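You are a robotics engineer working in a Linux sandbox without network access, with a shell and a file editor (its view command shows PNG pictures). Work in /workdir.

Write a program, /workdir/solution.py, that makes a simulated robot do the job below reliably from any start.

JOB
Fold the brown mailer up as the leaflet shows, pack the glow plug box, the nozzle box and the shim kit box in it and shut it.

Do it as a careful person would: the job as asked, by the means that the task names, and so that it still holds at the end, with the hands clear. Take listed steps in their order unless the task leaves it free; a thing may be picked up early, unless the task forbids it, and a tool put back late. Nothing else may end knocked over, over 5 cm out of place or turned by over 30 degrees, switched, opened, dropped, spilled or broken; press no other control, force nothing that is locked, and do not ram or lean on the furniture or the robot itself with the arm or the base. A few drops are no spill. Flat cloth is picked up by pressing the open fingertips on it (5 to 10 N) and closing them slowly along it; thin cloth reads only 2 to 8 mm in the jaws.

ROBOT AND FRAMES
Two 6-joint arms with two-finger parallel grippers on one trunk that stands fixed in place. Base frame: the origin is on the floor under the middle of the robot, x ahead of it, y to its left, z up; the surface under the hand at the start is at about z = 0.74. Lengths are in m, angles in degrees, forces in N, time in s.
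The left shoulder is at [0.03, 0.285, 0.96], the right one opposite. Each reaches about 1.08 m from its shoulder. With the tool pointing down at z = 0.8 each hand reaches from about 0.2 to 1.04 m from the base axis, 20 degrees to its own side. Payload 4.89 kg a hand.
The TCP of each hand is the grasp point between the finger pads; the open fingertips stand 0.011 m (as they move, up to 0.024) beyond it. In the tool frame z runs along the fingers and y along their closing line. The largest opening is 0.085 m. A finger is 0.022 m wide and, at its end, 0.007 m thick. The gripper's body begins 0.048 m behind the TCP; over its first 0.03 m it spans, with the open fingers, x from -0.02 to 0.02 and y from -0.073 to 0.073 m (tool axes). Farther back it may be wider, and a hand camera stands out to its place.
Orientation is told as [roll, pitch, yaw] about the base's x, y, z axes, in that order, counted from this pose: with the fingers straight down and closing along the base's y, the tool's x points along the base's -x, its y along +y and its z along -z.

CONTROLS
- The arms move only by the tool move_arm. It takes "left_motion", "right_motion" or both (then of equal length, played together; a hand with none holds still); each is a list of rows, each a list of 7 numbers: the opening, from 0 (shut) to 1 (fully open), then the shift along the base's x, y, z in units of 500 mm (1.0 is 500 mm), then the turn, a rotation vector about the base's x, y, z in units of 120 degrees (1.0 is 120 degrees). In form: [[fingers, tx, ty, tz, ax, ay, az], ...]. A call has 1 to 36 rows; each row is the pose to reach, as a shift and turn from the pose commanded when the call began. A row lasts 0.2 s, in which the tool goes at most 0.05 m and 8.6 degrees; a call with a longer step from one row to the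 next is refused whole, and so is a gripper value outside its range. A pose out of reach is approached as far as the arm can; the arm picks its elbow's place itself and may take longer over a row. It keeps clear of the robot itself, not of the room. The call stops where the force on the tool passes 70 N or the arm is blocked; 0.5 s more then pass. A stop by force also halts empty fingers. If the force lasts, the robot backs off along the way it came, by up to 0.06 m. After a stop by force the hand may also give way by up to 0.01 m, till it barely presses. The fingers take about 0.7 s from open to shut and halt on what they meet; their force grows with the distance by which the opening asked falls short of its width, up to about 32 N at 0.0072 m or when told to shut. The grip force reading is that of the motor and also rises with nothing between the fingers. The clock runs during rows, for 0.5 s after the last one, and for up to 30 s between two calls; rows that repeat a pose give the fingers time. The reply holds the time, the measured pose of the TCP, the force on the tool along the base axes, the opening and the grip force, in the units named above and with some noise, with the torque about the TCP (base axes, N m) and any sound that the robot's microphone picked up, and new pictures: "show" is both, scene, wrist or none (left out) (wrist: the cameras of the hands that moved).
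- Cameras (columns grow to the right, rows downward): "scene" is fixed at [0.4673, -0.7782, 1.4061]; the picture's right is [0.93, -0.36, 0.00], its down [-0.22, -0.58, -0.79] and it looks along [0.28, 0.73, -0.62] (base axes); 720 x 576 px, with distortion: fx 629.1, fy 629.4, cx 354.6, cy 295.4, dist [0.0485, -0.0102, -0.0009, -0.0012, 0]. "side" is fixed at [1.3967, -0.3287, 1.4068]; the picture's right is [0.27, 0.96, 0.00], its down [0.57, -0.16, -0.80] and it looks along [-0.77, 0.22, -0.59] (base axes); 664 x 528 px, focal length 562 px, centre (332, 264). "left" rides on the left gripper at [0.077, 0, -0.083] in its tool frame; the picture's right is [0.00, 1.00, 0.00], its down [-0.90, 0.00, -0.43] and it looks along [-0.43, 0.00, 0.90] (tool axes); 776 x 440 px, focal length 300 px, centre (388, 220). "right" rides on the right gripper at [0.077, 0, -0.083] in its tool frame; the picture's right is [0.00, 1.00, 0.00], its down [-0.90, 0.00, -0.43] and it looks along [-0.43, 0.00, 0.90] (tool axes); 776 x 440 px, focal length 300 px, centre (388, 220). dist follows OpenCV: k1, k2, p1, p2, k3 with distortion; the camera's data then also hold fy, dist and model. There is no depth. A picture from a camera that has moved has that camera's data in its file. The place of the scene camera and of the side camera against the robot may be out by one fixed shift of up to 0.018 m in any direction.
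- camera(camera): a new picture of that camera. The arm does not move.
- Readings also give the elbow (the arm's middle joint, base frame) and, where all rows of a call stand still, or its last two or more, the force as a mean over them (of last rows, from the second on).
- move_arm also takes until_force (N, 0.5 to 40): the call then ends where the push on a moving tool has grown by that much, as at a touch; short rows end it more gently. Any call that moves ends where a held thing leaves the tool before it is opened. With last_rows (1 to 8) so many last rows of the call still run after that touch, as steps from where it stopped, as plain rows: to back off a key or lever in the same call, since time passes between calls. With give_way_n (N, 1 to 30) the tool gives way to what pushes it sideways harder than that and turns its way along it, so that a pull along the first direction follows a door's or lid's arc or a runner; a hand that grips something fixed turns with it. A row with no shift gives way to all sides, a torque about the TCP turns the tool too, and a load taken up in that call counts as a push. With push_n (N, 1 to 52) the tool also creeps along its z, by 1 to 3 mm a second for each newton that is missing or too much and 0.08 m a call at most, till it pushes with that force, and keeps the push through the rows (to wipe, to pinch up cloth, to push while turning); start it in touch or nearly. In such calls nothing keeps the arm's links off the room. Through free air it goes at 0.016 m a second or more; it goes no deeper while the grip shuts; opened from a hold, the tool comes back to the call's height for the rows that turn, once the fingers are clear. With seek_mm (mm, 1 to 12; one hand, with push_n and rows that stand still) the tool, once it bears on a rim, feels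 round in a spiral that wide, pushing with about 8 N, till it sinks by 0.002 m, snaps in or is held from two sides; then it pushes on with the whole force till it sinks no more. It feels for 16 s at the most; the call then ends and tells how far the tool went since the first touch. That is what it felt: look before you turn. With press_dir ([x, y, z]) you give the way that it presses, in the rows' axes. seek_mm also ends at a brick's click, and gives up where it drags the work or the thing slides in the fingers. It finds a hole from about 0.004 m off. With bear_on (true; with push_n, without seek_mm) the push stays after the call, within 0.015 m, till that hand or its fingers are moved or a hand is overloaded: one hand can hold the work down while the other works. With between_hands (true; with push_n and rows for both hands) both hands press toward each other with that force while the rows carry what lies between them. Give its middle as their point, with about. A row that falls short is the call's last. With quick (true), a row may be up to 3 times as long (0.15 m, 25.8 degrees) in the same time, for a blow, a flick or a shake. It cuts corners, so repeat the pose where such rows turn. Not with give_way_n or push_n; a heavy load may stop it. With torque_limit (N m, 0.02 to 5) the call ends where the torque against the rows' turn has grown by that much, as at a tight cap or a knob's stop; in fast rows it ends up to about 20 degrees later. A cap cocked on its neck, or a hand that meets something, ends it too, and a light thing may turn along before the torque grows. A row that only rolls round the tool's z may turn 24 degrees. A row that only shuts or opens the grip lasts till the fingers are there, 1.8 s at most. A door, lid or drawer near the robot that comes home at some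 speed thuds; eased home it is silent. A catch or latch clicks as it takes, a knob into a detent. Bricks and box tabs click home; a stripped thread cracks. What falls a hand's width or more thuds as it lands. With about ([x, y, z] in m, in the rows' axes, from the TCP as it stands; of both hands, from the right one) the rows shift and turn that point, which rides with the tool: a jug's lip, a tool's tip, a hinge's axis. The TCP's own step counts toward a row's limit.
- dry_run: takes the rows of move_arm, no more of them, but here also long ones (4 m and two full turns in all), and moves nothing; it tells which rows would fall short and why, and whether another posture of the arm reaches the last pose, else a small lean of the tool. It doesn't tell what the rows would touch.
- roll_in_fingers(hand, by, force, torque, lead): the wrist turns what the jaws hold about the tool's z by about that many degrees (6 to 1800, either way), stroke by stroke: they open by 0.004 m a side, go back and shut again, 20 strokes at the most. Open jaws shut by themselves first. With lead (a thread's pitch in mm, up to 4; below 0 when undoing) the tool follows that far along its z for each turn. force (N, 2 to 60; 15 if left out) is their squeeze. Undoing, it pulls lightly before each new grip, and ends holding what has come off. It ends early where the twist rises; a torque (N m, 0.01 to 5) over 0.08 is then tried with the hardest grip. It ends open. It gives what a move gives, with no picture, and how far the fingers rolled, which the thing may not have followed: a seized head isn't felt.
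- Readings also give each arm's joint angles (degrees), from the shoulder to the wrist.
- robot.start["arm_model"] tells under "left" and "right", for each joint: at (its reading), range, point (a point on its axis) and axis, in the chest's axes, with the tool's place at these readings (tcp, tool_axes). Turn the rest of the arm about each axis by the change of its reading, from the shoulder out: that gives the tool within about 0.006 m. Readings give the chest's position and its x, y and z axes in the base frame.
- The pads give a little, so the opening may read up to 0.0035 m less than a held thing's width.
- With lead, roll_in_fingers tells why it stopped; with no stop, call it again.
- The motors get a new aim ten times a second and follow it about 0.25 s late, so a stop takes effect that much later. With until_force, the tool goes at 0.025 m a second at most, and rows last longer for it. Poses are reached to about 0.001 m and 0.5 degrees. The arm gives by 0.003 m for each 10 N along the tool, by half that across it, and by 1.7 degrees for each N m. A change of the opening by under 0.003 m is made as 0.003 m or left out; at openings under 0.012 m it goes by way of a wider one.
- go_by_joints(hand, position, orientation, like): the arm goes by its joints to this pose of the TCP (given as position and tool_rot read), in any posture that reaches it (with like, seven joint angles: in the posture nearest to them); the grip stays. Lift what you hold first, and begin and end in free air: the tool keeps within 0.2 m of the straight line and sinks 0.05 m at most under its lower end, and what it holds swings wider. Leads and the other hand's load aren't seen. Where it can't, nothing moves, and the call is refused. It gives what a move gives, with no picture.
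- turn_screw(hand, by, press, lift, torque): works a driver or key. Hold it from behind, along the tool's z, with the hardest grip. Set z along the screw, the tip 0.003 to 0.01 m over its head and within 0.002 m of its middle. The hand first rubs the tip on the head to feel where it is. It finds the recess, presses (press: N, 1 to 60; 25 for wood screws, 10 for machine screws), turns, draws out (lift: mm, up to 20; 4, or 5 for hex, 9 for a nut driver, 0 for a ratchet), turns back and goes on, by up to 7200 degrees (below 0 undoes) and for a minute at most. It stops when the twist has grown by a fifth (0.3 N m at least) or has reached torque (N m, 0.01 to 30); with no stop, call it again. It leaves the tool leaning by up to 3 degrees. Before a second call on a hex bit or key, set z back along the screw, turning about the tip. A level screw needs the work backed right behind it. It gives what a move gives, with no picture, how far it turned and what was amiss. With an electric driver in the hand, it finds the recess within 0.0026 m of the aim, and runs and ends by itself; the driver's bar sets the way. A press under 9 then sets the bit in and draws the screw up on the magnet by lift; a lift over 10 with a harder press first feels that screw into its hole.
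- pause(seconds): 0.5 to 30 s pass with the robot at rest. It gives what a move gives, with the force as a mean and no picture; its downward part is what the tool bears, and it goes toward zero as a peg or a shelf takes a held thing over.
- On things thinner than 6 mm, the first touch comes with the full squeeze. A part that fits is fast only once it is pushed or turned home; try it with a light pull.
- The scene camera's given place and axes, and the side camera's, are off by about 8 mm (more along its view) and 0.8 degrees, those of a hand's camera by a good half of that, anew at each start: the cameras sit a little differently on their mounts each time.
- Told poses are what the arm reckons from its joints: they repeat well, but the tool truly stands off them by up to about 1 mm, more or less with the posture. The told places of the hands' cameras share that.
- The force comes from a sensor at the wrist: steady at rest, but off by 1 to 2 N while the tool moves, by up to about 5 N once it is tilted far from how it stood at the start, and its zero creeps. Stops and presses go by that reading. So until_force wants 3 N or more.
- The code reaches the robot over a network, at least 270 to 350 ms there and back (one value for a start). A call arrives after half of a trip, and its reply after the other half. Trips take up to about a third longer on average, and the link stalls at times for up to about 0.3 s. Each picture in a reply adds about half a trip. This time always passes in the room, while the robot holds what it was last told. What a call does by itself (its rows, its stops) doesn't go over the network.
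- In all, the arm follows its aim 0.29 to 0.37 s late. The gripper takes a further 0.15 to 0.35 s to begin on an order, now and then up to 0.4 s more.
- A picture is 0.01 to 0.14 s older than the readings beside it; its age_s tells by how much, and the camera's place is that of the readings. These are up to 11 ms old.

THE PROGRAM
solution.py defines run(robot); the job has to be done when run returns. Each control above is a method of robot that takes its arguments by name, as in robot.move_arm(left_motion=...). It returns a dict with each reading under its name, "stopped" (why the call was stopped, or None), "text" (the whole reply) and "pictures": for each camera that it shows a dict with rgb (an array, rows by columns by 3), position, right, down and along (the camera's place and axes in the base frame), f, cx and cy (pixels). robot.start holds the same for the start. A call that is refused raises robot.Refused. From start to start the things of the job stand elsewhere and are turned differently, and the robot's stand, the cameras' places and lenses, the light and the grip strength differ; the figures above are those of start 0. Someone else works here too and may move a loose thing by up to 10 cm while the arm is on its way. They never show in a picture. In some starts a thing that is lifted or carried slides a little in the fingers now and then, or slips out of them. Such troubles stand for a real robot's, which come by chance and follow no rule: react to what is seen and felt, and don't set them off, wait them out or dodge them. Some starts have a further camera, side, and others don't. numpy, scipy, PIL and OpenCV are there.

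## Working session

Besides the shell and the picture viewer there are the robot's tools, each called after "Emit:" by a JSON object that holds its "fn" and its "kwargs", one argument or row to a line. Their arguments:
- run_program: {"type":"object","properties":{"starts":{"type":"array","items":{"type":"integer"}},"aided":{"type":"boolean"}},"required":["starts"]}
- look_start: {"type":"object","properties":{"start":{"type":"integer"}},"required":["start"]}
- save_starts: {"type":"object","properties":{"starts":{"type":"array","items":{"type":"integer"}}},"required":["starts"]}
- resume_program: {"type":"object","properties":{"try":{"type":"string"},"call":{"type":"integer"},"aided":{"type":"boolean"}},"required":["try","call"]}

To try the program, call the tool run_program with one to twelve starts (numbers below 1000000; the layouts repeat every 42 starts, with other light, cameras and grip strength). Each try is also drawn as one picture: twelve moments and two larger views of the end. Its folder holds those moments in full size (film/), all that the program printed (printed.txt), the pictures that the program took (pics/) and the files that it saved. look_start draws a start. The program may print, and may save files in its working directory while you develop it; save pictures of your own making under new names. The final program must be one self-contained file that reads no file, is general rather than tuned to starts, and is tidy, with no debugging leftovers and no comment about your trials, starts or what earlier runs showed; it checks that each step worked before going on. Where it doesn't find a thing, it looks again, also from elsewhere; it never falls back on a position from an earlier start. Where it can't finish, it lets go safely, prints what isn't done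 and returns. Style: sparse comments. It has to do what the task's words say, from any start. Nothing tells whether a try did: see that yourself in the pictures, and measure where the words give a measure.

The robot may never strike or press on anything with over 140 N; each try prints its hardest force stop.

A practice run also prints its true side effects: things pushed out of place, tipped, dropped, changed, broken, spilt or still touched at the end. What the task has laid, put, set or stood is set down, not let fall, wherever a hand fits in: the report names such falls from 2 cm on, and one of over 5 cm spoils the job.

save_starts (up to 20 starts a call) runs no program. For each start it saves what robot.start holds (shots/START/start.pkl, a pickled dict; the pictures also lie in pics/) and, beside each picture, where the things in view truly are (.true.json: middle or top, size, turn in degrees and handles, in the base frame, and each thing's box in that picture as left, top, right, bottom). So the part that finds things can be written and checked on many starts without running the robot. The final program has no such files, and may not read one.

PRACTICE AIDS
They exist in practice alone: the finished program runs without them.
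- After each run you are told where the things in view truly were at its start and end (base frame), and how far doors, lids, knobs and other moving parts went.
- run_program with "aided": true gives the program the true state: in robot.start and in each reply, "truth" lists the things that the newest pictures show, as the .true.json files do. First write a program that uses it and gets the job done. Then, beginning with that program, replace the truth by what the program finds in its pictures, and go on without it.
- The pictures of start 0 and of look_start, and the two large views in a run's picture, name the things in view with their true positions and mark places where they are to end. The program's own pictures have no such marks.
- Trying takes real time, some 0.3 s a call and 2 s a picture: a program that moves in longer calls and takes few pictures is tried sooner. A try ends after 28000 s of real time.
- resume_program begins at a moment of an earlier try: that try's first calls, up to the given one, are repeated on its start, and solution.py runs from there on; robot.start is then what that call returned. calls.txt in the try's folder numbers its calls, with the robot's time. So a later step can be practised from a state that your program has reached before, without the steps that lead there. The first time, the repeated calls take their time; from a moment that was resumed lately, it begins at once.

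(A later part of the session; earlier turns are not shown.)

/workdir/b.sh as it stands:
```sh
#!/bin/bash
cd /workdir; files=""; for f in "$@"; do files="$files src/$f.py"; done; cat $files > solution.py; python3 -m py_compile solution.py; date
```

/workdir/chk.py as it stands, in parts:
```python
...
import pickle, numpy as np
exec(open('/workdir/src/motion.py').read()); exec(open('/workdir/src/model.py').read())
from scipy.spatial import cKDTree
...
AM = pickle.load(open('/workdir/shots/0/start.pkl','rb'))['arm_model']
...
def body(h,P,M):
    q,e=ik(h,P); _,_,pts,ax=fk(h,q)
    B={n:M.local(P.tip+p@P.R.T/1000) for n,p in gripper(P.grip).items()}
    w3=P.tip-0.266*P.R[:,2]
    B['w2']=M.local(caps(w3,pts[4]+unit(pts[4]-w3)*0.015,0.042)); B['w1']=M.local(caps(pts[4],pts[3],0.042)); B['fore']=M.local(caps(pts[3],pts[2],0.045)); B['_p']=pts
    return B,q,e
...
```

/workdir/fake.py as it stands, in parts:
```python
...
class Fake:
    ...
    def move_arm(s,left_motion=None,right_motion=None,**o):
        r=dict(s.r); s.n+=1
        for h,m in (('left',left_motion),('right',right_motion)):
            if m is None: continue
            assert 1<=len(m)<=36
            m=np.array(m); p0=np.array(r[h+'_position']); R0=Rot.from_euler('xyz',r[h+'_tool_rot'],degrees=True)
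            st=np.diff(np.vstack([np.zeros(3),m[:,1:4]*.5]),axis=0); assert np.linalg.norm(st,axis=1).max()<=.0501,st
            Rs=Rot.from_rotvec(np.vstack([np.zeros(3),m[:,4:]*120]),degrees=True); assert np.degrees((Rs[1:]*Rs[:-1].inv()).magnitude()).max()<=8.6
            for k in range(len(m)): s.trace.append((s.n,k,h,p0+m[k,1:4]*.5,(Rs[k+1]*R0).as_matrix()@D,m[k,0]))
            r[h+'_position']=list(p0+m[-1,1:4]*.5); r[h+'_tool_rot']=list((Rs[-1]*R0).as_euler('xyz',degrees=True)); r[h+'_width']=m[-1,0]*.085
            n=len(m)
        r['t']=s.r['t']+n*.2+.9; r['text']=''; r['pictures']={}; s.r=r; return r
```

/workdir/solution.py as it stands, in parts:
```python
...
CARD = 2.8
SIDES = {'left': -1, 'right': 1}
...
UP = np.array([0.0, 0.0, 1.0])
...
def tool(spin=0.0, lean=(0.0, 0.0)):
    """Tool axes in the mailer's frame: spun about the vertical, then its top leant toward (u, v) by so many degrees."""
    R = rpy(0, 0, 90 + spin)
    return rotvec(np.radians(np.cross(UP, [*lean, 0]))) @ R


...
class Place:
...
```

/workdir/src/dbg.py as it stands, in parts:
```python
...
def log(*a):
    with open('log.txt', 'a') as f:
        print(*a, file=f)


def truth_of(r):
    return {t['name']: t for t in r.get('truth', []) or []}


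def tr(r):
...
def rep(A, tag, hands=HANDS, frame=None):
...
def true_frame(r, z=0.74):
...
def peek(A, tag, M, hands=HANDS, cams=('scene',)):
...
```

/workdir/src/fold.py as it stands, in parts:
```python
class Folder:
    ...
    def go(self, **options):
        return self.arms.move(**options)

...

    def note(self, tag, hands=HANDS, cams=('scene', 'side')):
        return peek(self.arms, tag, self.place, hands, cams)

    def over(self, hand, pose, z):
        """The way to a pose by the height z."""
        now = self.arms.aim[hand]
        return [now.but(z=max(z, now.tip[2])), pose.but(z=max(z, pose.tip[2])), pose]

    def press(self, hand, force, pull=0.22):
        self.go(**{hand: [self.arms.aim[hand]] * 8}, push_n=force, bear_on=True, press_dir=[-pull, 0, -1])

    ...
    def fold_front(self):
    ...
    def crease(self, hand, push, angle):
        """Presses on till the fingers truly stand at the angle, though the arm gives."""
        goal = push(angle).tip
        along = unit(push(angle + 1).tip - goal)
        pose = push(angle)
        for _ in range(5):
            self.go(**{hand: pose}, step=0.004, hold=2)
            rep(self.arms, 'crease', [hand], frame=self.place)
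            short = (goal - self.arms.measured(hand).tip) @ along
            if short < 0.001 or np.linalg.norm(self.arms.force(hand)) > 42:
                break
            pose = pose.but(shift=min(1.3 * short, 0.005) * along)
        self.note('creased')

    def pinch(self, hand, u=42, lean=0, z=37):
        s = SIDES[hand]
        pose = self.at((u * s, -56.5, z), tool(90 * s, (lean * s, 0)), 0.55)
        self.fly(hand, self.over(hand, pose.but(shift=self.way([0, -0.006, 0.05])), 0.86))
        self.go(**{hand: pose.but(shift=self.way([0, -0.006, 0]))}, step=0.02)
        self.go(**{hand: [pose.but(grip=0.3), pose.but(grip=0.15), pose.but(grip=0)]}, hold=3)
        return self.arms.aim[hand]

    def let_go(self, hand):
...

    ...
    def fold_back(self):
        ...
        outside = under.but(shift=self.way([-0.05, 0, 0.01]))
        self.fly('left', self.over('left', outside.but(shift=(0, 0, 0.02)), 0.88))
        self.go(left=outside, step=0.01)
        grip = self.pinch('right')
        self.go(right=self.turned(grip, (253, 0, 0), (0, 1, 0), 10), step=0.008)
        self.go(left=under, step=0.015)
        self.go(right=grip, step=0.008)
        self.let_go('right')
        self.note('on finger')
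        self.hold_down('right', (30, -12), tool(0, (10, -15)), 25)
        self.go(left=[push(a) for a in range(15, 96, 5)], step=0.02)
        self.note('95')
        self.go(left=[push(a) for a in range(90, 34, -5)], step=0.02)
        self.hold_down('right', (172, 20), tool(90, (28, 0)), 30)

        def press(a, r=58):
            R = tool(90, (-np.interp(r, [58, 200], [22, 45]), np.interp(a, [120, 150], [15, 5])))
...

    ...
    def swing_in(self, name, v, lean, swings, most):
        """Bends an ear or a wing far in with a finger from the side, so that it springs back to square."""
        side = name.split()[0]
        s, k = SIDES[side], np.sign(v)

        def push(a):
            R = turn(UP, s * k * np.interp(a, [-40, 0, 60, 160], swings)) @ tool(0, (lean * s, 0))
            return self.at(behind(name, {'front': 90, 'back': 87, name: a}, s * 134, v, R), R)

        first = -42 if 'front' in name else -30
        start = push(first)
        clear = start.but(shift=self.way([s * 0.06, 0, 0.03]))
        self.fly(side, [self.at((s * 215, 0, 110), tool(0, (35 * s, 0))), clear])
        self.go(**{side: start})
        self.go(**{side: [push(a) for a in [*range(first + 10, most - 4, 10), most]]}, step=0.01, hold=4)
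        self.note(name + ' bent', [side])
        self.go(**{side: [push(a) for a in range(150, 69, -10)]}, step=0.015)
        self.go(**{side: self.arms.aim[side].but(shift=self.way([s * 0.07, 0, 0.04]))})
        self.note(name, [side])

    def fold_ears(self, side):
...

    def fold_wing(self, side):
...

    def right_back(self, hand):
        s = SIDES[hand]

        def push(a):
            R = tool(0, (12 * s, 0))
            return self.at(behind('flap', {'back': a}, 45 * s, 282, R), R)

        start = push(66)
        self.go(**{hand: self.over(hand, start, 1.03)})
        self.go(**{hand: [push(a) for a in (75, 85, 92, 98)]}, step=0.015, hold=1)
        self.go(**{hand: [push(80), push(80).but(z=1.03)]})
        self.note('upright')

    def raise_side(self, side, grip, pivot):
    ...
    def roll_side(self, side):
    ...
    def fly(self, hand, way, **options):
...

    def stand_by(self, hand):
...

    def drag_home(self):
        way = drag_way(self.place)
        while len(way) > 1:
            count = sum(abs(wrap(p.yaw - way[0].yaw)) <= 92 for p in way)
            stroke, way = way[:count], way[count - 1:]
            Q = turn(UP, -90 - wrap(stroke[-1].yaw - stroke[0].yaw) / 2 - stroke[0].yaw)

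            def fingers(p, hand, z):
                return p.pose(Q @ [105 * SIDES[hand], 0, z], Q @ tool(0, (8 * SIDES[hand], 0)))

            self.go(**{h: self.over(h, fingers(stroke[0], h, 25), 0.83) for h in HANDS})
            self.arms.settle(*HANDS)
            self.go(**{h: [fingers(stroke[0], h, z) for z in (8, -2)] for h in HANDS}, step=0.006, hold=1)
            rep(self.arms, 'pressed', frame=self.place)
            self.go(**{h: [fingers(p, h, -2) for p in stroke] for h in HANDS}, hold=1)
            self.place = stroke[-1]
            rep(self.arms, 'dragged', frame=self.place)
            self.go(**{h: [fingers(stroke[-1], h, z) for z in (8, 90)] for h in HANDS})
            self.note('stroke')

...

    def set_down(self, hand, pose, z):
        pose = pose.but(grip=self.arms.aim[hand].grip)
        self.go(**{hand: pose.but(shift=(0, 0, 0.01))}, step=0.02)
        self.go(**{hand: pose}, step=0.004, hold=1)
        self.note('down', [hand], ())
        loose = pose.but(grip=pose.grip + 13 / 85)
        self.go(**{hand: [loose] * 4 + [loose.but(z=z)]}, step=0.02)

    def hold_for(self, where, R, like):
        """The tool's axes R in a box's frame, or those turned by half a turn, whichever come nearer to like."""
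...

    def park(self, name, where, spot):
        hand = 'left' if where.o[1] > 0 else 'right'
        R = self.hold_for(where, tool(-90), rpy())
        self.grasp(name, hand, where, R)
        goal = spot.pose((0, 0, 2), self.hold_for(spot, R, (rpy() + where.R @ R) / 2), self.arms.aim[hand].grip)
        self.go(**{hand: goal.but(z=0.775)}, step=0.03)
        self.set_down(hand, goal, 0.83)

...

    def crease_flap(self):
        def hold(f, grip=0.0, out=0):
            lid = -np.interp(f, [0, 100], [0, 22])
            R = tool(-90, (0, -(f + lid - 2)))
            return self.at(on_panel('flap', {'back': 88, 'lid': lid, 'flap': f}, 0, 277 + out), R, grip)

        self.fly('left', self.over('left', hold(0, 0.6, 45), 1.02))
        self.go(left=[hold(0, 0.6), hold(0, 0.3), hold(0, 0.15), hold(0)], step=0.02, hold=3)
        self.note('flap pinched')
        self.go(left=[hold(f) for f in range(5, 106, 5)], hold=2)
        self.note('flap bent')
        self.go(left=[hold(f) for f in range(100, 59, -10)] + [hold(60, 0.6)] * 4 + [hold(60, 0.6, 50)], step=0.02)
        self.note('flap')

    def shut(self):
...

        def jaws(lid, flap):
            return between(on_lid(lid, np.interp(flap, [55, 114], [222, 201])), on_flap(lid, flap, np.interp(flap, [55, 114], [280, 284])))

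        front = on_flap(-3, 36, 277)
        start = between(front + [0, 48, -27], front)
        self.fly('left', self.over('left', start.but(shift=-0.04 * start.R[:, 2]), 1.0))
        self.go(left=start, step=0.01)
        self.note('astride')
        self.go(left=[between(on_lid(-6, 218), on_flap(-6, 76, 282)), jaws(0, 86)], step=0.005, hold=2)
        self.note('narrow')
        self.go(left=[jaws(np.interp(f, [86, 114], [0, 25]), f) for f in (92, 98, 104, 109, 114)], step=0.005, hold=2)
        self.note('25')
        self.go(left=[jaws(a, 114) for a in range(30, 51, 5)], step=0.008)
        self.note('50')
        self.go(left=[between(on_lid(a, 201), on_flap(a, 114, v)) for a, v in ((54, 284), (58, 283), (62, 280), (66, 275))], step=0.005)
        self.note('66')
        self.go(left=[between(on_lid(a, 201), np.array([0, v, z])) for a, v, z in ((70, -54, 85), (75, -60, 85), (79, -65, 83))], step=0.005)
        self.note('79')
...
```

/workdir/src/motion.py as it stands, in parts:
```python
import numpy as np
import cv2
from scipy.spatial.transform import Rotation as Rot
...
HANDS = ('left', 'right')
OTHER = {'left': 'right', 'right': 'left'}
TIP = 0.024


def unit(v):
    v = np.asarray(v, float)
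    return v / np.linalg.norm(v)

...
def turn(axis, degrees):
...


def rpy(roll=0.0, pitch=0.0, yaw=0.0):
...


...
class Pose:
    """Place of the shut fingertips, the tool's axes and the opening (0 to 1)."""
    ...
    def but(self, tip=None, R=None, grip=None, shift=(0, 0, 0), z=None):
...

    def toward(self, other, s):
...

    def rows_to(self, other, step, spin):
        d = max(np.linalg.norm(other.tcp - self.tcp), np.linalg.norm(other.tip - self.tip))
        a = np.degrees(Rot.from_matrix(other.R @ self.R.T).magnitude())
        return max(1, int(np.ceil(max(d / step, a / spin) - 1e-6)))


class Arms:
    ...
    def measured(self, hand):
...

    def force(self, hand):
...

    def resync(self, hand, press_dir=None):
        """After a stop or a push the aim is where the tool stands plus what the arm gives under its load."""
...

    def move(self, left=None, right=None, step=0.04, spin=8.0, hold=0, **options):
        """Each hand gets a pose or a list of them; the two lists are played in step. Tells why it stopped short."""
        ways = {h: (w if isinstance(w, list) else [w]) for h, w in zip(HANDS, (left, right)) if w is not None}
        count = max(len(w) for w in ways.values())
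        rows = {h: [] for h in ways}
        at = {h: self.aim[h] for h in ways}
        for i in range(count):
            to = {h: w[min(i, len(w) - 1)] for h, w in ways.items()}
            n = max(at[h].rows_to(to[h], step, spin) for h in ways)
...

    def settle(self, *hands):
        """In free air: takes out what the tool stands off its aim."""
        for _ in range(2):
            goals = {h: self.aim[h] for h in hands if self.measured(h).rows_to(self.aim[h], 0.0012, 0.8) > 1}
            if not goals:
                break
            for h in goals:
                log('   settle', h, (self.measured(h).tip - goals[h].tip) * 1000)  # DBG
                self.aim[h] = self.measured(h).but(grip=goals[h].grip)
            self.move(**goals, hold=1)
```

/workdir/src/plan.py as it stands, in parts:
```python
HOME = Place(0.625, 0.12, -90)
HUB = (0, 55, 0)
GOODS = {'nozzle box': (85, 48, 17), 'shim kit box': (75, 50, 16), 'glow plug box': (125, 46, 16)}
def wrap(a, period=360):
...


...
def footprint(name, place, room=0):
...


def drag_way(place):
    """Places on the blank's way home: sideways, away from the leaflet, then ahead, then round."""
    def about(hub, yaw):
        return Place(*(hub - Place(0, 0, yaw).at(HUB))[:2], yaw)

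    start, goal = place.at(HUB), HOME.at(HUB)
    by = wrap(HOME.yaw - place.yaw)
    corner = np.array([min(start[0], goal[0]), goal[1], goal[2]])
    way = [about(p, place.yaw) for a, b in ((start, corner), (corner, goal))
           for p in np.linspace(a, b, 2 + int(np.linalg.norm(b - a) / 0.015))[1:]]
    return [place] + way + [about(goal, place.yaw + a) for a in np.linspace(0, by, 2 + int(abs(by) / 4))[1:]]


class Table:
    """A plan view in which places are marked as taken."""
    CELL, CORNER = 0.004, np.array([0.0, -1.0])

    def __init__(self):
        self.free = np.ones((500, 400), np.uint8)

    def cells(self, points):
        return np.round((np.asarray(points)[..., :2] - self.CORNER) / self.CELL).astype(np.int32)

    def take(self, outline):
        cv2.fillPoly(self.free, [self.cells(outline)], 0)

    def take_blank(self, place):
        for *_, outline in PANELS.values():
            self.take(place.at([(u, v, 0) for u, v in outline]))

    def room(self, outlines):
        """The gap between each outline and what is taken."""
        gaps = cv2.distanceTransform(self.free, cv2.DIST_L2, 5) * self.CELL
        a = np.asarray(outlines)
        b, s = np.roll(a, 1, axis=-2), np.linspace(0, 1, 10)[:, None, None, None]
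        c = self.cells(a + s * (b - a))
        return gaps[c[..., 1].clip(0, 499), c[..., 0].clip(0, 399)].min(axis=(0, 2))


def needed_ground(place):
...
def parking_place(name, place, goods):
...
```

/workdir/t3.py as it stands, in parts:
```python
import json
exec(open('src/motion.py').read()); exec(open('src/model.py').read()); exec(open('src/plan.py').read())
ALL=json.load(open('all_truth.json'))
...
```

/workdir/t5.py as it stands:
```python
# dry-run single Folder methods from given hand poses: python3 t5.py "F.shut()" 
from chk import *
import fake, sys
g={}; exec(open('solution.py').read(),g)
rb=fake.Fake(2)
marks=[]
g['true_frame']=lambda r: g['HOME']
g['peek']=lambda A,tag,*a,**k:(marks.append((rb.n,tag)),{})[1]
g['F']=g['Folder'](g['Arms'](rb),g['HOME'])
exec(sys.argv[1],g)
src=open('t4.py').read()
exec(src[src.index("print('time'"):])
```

```bash
cd /workdir && mkdir -p old && mv src/e?.py src/e1?.py src/pack.py src/*_v1.py old/ && cp src/motion.py old/motion_v1.py && cp src/plan.py old/plan_v1.py && python3 - <<'E'
s=open('src/motion.py').read()
s=s.replace("import numpy as np\n","import re\n\nimport numpy as np\n",1)
s=s.replace("TIP = 0.024\n","TIP = 0.024\n\n\nclass Trouble(Exception):\n    pass\n")
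i=s.index("    def move(self")
j=s.index("    def settle(")
s=s[:i]+'''    def move(self, left=None, right=None, step=0.04, spin=8.0, hold=0, carrying=False, **options):
        """Each hand gets a pose or a list of them; the lists are played in step. Tells whether a touch ended the move."""
        ways = {h: (w if isinstance(w, list) else [w]) for h, w in zip(HANDS, (left, right)) if w is not None}
        rows, at = [], {h: self.aim[h] for h in ways}
        for i in range(max(len(w) for w in ways.values())):
            to = {h: w[min(i, len(w) - 1)] for h, w in ways.items()}
            n = max(at[h].rows_to(to[h], step, spin) for h in ways)
            rows += [{h: at[h].toward(to[h], (k + 1) / n) for h in ways} for k in range(n)]
            at = to
        rows += [at] * hold
        while rows:
            played, rows = rows[:36], rows[36:]
            stop = self.play(played, options if not rows else {**options, 'show': 'none'})
            if stop and 'left the tool' in stop and not carrying:
                # Card that snaps away between the fingers ends the call, too.
                row = re.search(r'row (\\d+)', stop)
                rows = played[min(int(row[1]) if row else 36, len(played) - 1):] + rows
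                return self.move(**{h: [r[h] for r in rows] for h in ways}, step=step, spin=spin, **options)
            if stop and 'until_force' in options and 'limit' not in stop:
                return True
            if stop:
                raise Trouble(stop)
        return False

    def play(self, rows, options):
        motion = {h + '_motion': [self.aim[h].row_to(r[h]) for r in rows] for h in rows[0]}
        self.last = self.robot.move_arm(**motion, **options)
        self.clicks += str(self.last.get('heard', '')).count('click')
        stop = self.last['stopped']
        for h, pose in rows[-1].items():
            self.aim[h] = pose
            short = np.linalg.norm(self.measured(h).tip - pose.tip) > 0.02 + 0.001 * np.linalg.norm(self.force(h))
            if short and not stop and 'push_n' not in options:
                stop = f'the {h} hand fell short of its aim'
        if stop or 'push_n' in options:
            for h in rows[0]:
                self.resync(h, options.get('press_dir'))
        if stop or self.last.get('heard'):  # DBG
            rep(self, '   EVENT %s' % stop, list(rows[0]))  # DBG
        return stop

'''+s[j:]
s=s.replace('''    def rows_to(self''','''    def row_to(self, other):
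        return [float(np.clip(other.grip, 0, 1)), *((other.tcp - self.tcp) / 0.5).tolist(),
                *(Rot.from_matrix(other.R @ self.R.T).as_rotvec(degrees=True) / 120).tolist()]

    def rows_to(self''')
open('src/motion.py','w').write(s)

s=open('src/plan.py').read()
i=s.index("def drag_way(")
j=s.index("class Table:")
s=s[:i]+'''def drag_way(place, turning=1.0, moving=1.0):
    """Places on the blank's way home: sideways, away from the leaflet, then ahead, then round."""
    def about(hub, yaw):
        return Place(*(hub - Place(0, 0, yaw).at(HUB))[:2], yaw)

    start = place.at(HUB)
    goal, by = start + moving * (HOME.at(HUB) - start), turning * wrap(HOME.yaw - place.yaw)
    corner = np.array([min(start[0], goal[0]), goal[1], goal[2]])
    way = [about(p, place.yaw) for a, b in ((start, corner), (corner, goal))
           for p in np.linspace(a, b, 2 + int(np.linalg.norm(b - a) / 0.012))[1:]]
    return [place] + way + [about(goal, place.yaw + a) for a in np.linspace(0, by, 2 + int(abs(by) / 3))[1:]]


def viewpoint(place, target, heading, tilt, distance):
    """The pose in which the hand's camera has the target in clear view, looking toward the heading (0 is along v)."""
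    Q = turn(UP, heading)
    R = Q @ tool(0, (0, 13 - tilt))
    eye = target - distance * Q @ turn([1, 0, 0], tilt) @ -UP
    return place.pose(eye + R @ [-77, 0, 107], R, 1.0)


'''+s[j:]
open('src/plan.py','w').write(s)
E
cat > src/job.py <<'E'


class Job(Folder):
    def __init__(self, robot):
        super().__init__(Arms(robot), None)
        self.goods = {}

    def survey(self):
        base = Place(0.68, 0, -90)
        views = self.pictures({h: self.over(h, viewpoint(base, (230 * SIDES[h], 20, 0), 0, 8, 490), 0.85) for h in HANDS})
        self.see('survey', views)

    def clear_ground(self):
        for name, where in self.goods.items():
            if needed_ground(self.place).room([footprint(name, where)])[0] < 0.012:
                self.park(name, parking_place(name, self.place, self.goods)[0])

    def bring_home(self):
        for _ in range(9):
            self.survey()
            self.clear_ground()
            far, by = np.linalg.norm(self.place.o - HOME.o), abs(wrap(self.place.yaw - HOME.yaw))
            if far < 0.012 and by < 2.5:
                return
            first = by > 30 and np.linalg.norm(self.place.at(HUB) - HOME.at(HUB)) > 0.04
            self.drag(drag_way(self.place, 0 if first else min(1.1, 92 / max(by, 1)), 1.06))
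        raise Trouble('the blank does not come into reach')

    def calibrate(self):
        views = []
        for hand, s in SIDES.items():
            self.stand_by(OTHER[hand])
            for target, heading, tilt, distance in (((0, 50, 0), 60, 28, 400), ((0, 50, 0), -65, 8, 340), ((110 * s, -50, 0), 0, 13, 230)):
                views += self.pictures({hand: viewpoint(self.place, target, heading * s, tilt, distance)})
        self.see('calibrate', views)

    def fold_tray(self):
        self.fold_front()
        self.lift('left')
        self.look('front', HANDS)
        self.fold_back()
        self.go(left=self.at((-230, 150, 200), tool(0, (-30, 0))))
        self.stand_by('left')
        self.lift('right')
        self.look('back', HANDS)
        for side in HANDS:
            self.stand_by(side)
            grip = self.hold_front(OTHER[side], 64, 8)
            self.fold_ears(side)
            self.look(side + ' ears', [side])
            if side == 'left':
                self.stand_by('left')
                self.let_go('right')
        self.right_back('right')
        self.look('upright', ['right'])
        self.go(right=self.at((270, 20, 260), tool(0, (30, -8))))
        self.raise_side('right', grip, 253)
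        self.roll_side('right')
        self.look('right side', ['right'])
        self.stand_by('right')
        self.let_go('left')
        self.stand_by('left')
        grip = self.pinch('right', 64, 8)
        self.raise_side('left', grip, 100)
        self.roll_side('left')
        self.let_go('right')
        self.look('left side', HANDS)

    def fill(self):
        level = CARD
        for name in GOODS:
            for hand in HANDS:
                self.stand_by(hand)
            self.pack(name, level)
            level += GOODS[name][2]
            self.look('packed ' + name, HANDS)

    def close(self):
        for side in HANDS:
            self.stand_by(side)
            self.hold_front(OTHER[side], 42, 0, 55)
            self.fold_wing(side)
            self.stand_by(side)
            self.let_go(OTHER[side])
        self.look('wings', HANDS)
        self.stand_by('left')
        self.stand_by('right')
        self.hold_rim()
        self.crease_flap()
        self.look('flap', ['left'])
        self.shut()
        self.look('shut', HANDS)


def run(robot):
    job = Job(robot)
    try:
        job.bring_home()
        job.calibrate()
        job.fold_tray()
        job.fill()
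        job.close()
    except Trouble as trouble:
        log('TROUBLE', trouble)
E
python3 - <<'E'
import re
s=open('/workdir/src/fold.py').read()
i=s.index("    def note(self"); j=s.index("    def over(")
s=s[:i]+'''    def note(self, tag, hands=HANDS, cams=('scene',)):  # DBG
        return peek(self.arms, tag, self.place, hands, cams)  # DBG

    def pictures(self, ways):
        self.go(**ways, hold=2, show='wrist')
        return [snapshot(self.arms, h) for h in ways]

    def see(self, tag, views):
        truth_see(self, tag, views)

    def look(self, tag, hands):
        self.see(tag, self.pictures({h: viewpoint(self.place, (0, 20, 60), 53 * SIDES[h], 43, 370) for h in hands}))

    def lift(self, hand, z=0.87):
        self.go(**{hand: self.arms.aim[hand].but(z=z)})

    def hold_front(self, hand, *where):
        self.stand_by(hand)
        grip = self.pinch(hand, *where)
        self.press(hand, 15)
        return grip

    def hold_rim(self):
        pose = self.at((93, -47, 83), tool(0, (30, 0)))
        self.fly('right', [pose.but(shift=(0, -0.02, 0.03))])
        self.go(right=pose, step=0.008)
        self.press('right', 22)

'''+s[j:]
i=s.index("    def drag_home("); j=s.index("    def set_down(")
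s=s[:i]+'''    def drag(self, way):
        Q = turn(UP, -90 - wrap(way[-1].yaw - way[0].yaw) / 2 - way[0].yaw)

        def fingers(p, hand, z):
            return p.pose(HUB + Q @ [120 * SIDES[hand], 0, z], Q @ tool(0, (8 * SIDES[hand], 0)))

        self.go(**{h: fingers(way[0], h, 90) for h in HANDS})
        self.go(**{h: fingers(way[0], h, 20) for h in HANDS}, step=0.025)
        self.go(**{h: [fingers(way[0], h, z) for z in (8, -4)] for h in HANDS}, step=0.006, hold=1)
        try:
            self.go(**{h: [fingers(p, h, -4) for p in way] for h in HANDS}, hold=1)
        except Trouble as trouble:
            print('Dragging:', trouble)
            self.note('drag stop')  # DBG
        self.go(**{h: [self.arms.aim[h].but(z=z) for z in (0.75, 0.8)] for h in HANDS})

    def grasp(self, name, hand, R, like):
        W = GOODS[name][1]
        for _ in range(4):
            where = self.goods[name]
            pose = where.pose((0, 0, 2), self.hold_for(where, R, like), (W + 24) / 85)
            self.see('over ' + name, self.pictures({hand: self.over(hand, pose.but(z=0.81), 0.85)}))
            if np.linalg.norm(self.goods[name].o - where.o) < 0.015:
                break
        where = self.goods[name]
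        R = self.hold_for(where, R, pose.R)
        pose = where.pose((0, 0, 2), R, (W + 24) / 85)
        self.fly(hand, pose.but(z=0.78))
        self.go(**{hand: pose}, step=0.015)
        self.go(**{hand: [pose.but(grip=(W + 4) / 85)] * 3 + [pose.but(grip=(W - 4) / 85)] * 4})
        self.note(name + ' grip %.0f' % self.arms.last[hand + '_finger_force'], [hand], ())  # DBG
        self.go(**{hand: self.arms.aim[hand].but(z=0.775)}, step=0.015, carrying=True)
        return R

'''+s[j:]
i=s.index("    def park("); j=s.index("    def crease_flap(")
s=s[:i]+'''    def park(self, name, spot):
        hand = 'left' if self.goods[name].o[1] > 0 else 'right'
        R = self.grasp(name, hand, tool(-90), rpy())
        held = self.arms.aim[hand]
        goal = spot.pose((0, 0, 2), self.hold_for(spot, R, (rpy() + held.R) / 2), held.grip)
        self.go(**{hand: goal.but(z=0.775)}, step=0.03, carrying=True)
        self.set_down(hand, goal, 0.83)
        self.goods[name] = spot

    def pack(self, name, level):
        hand = 'left' if self.goods[name].o[1] > 0 else 'right'
        long_box = GOODS[name][0] > 100
        inside = tool(90 * SIDES[hand]) if long_box else tool(0, (0, -8))
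        self.grasp(name, hand, inside if long_box else turn(UP, -90) @ inside, rpy() + self.place.R @ inside)
        grip = self.arms.aim[hand].grip
        goal = self.at((0, -10 if long_box else 4, level + 2), inside, grip)
        s = SIDES[hand]
        way = [self.at(p, inside, grip) for p in ((s * 245, -30, 45), (s * 190, -30, 100), (s * 40, -30, 100))]
        self.go(**{hand: way + [goal.but(z=0.84)]}, step=0.03, carrying=True, hold=2, show='wrist')
        self.see('held ' + name, [snapshot(self.arms, hand)])
        self.set_down(hand, goal, 0.85)
        self.go(**{hand: self.at((s * 30, -40, 115), inside, grip + 0.15)})

'''+s[j:]
# fewer debug pictures
for t in ("'creased'","'front'","'on finger'","'95'","'back'","name, [side]","'upright'","'outer'","'flap pinched'","'flap'","'astride'","'narrow'","'25'","'50'","'88'","'pressed'","'free'"):
    s=s.replace("        self.note(%s)\n"%t,"        self.note(%s, cams=())\n"%t if t in("'creased'","'outer'","'pressed'") else "")
s=re.sub(r"(?m)^(\s+(self\.note|rep)\(.*\))$",r"\1  # DBG",s)
open('/workdir/src/fold.py','w').write(s)
s=open('/workdir/src/dbg.py').read()
s+='''

def snapshot(A, hand):
    return {'hand': hand, 'picture': A.last['pictures'].get(hand), 'truth': A.last.get('truth'), 't': A.last['t'],
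            'hands': {h: (A.measured(h).tip.tolist(), A.measured(h).R.tolist(), A.measured(h).grip) for h in HANDS}}


def truth_see(F, tag, views):
    import json
    T = {}
    for v in views:
        T.update(truth_of(v))
    with open('looks.jsonl', 'a') as f:
        f.write(json.dumps({'tag': tag, 'truth': T, 'views': [{'hand': v['hand'], 'hands': v['hands'], 't': v['t'], 'position': None if v['picture'] is None else np.array(v['picture']['position']).tolist()} for v in views]}) + '\\n')
    r = {'truth': list(T.values())}
    if 'brown mailer' in T:
        F.place = true_frame(r)
    for k in GOODS:
        if k in T:
            p = Place(*T[k]['centre'][:2], T[k]['yaw'])
            if k in F.goods and np.linalg.norm(p.o - F.goods[k].o) > 0.006:
                log('   MOVED', k, F.goods[k].o * 1000, T[k]['centre'], T[k]['yaw'], T[k].get('tilt'))
            F.goods[k] = p
    log('SEE %s t=%.0f ||' % (tag, views[-1]['t']), tr(r))
'''
open('/workdir/src/dbg.py','w').write(s)
E
sed -i "s/r\['pictures'\]={}; s.r=r/r['pictures']={}; r['truth']=list(s.T.values()); s.r=r/" fake.py
cat > t4.py <<'E'
# kinematic dry run: python3 t4.py start ["code"]
from chk import *
import fake, sys
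g={}; exec(open('solution.py').read(),g)
rb=fake.Fake(int(sys.argv[1]))
marks=[]
g['log']=lambda *a:None
g['peek']=lambda A,tag,*a,**k:(marks.append((rb.n,tag)),{})[1]
def see(F,tag,views):
    marks.append((rb.n,tag))
    if F.place is None:
        F.place=g['true_frame'](rb.start); F.goods.update({k:g['Place'](*rb.T[k]['centre'][:2],rb.T[k]['yaw']) for k in g['GOODS']})
g['truth_see']=see
g['Folder'].pry_front=(lambda f:lambda s:(f(s),True)[1])(g['Folder'].pry_front)
g['Folder'].drag=(lambda f:lambda s,way:(f(s,way),setattr(s,'place',way[-1])))(g['Folder'].drag)
if len(sys.argv)>2:
    g['F']=g['Job'](rb); g['F'].place=g['HOME']; exec(sys.argv[2],g)
else: g['run'](rb)
print('time',rb.r['t'],'calls',rb.n)
pickle.dump((rb.trace,marks),open('trace.pkl','wb'))
M=g['HOME']
cur={}; last=None
from itertools import groupby
for n,rows in groupby(rb.trace,key=lambda t:t[0]):
    rows=list(rows); K=max(r[1] for r in rows)
    for k in sorted({*range(3,K,4),K}):
        for r in rows:
            if r[1]==k:
                P=Pose(r[3]+TIP*r[4][:,2],r[4],r[5]); cur[r[2]]=(P,)+body(r[2],P,M)
        msg=''
        for h in {r[2] for r in rows}:
            P,B,q,e=cur[h]
            if e>1: msg+=f' {h} IK{e:.0f}'
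            msg+=''.join(f' {h} LIM{j}:{a:.0f}' for j,a in zip(J,q) if not AM[h]['range'][j][0]+6<a<AM[h]['range'][j][1]-6)
            if h=='right' and B['_p'][3][1]<-0.46: msg+=' w1(%.2f,%.2f,%.2f)'%tuple(B['_p'][3])
            for nme,X in B.items():
                if nme not in('_p','pad','backing') and X[:,2].min()<8: msg+=f' {h} {nme}/table {X[:,2].min():.0f}'
        if len(cur)==2:
            L=np.vstack([X for nme,X in cur['left'][1].items() if nme!='_p'])[::2]; Rr=np.vstack([X for nme,X in cur['right'][1].items() if nme!='_p'])[::2]
            d=cKDTree(L).query(Rr,distance_upper_bound=30)[0].min()
            if d<22: msg+=f' arms {d:.0f}'
        if msg: print(n,k,'before',next((t for m,t in marks if m>=n),''),msg)
E
rm t5.py; ./b.sh motion model plan dbg fold job && time python3 t4.py 25
```

```text
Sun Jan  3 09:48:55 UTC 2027
time 672.9999999999966 calls 256
real	0m19.347s
user	0m19.269s
sys	0m0.063s
```

```bash
cd /workdir
head -c 300 solution.py; ls
```

```text
import re

import numpy as np
import cv2
from scipy.spatial.transform import Rotation as Rot

DOWN = np.diag([-1.0, 1.0, -1.0])
HANDS = ('left', 'right')
OTHER = {'left': 'right', 'right': 'left'}
TIP = 0.024


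class Trouble(Exception):
    pass


def unit(v):
    v = np.asarray(v, float)
    returnNOTES.md
__pycache__
all_truth.json
b.sh
chk.py
fake.py
l.sh
lib0.py
m.py
old
pics
runs
shots
solution.py
src
start0
t1.py
t2.py
t3.py
t4.py
trace.pkl
```

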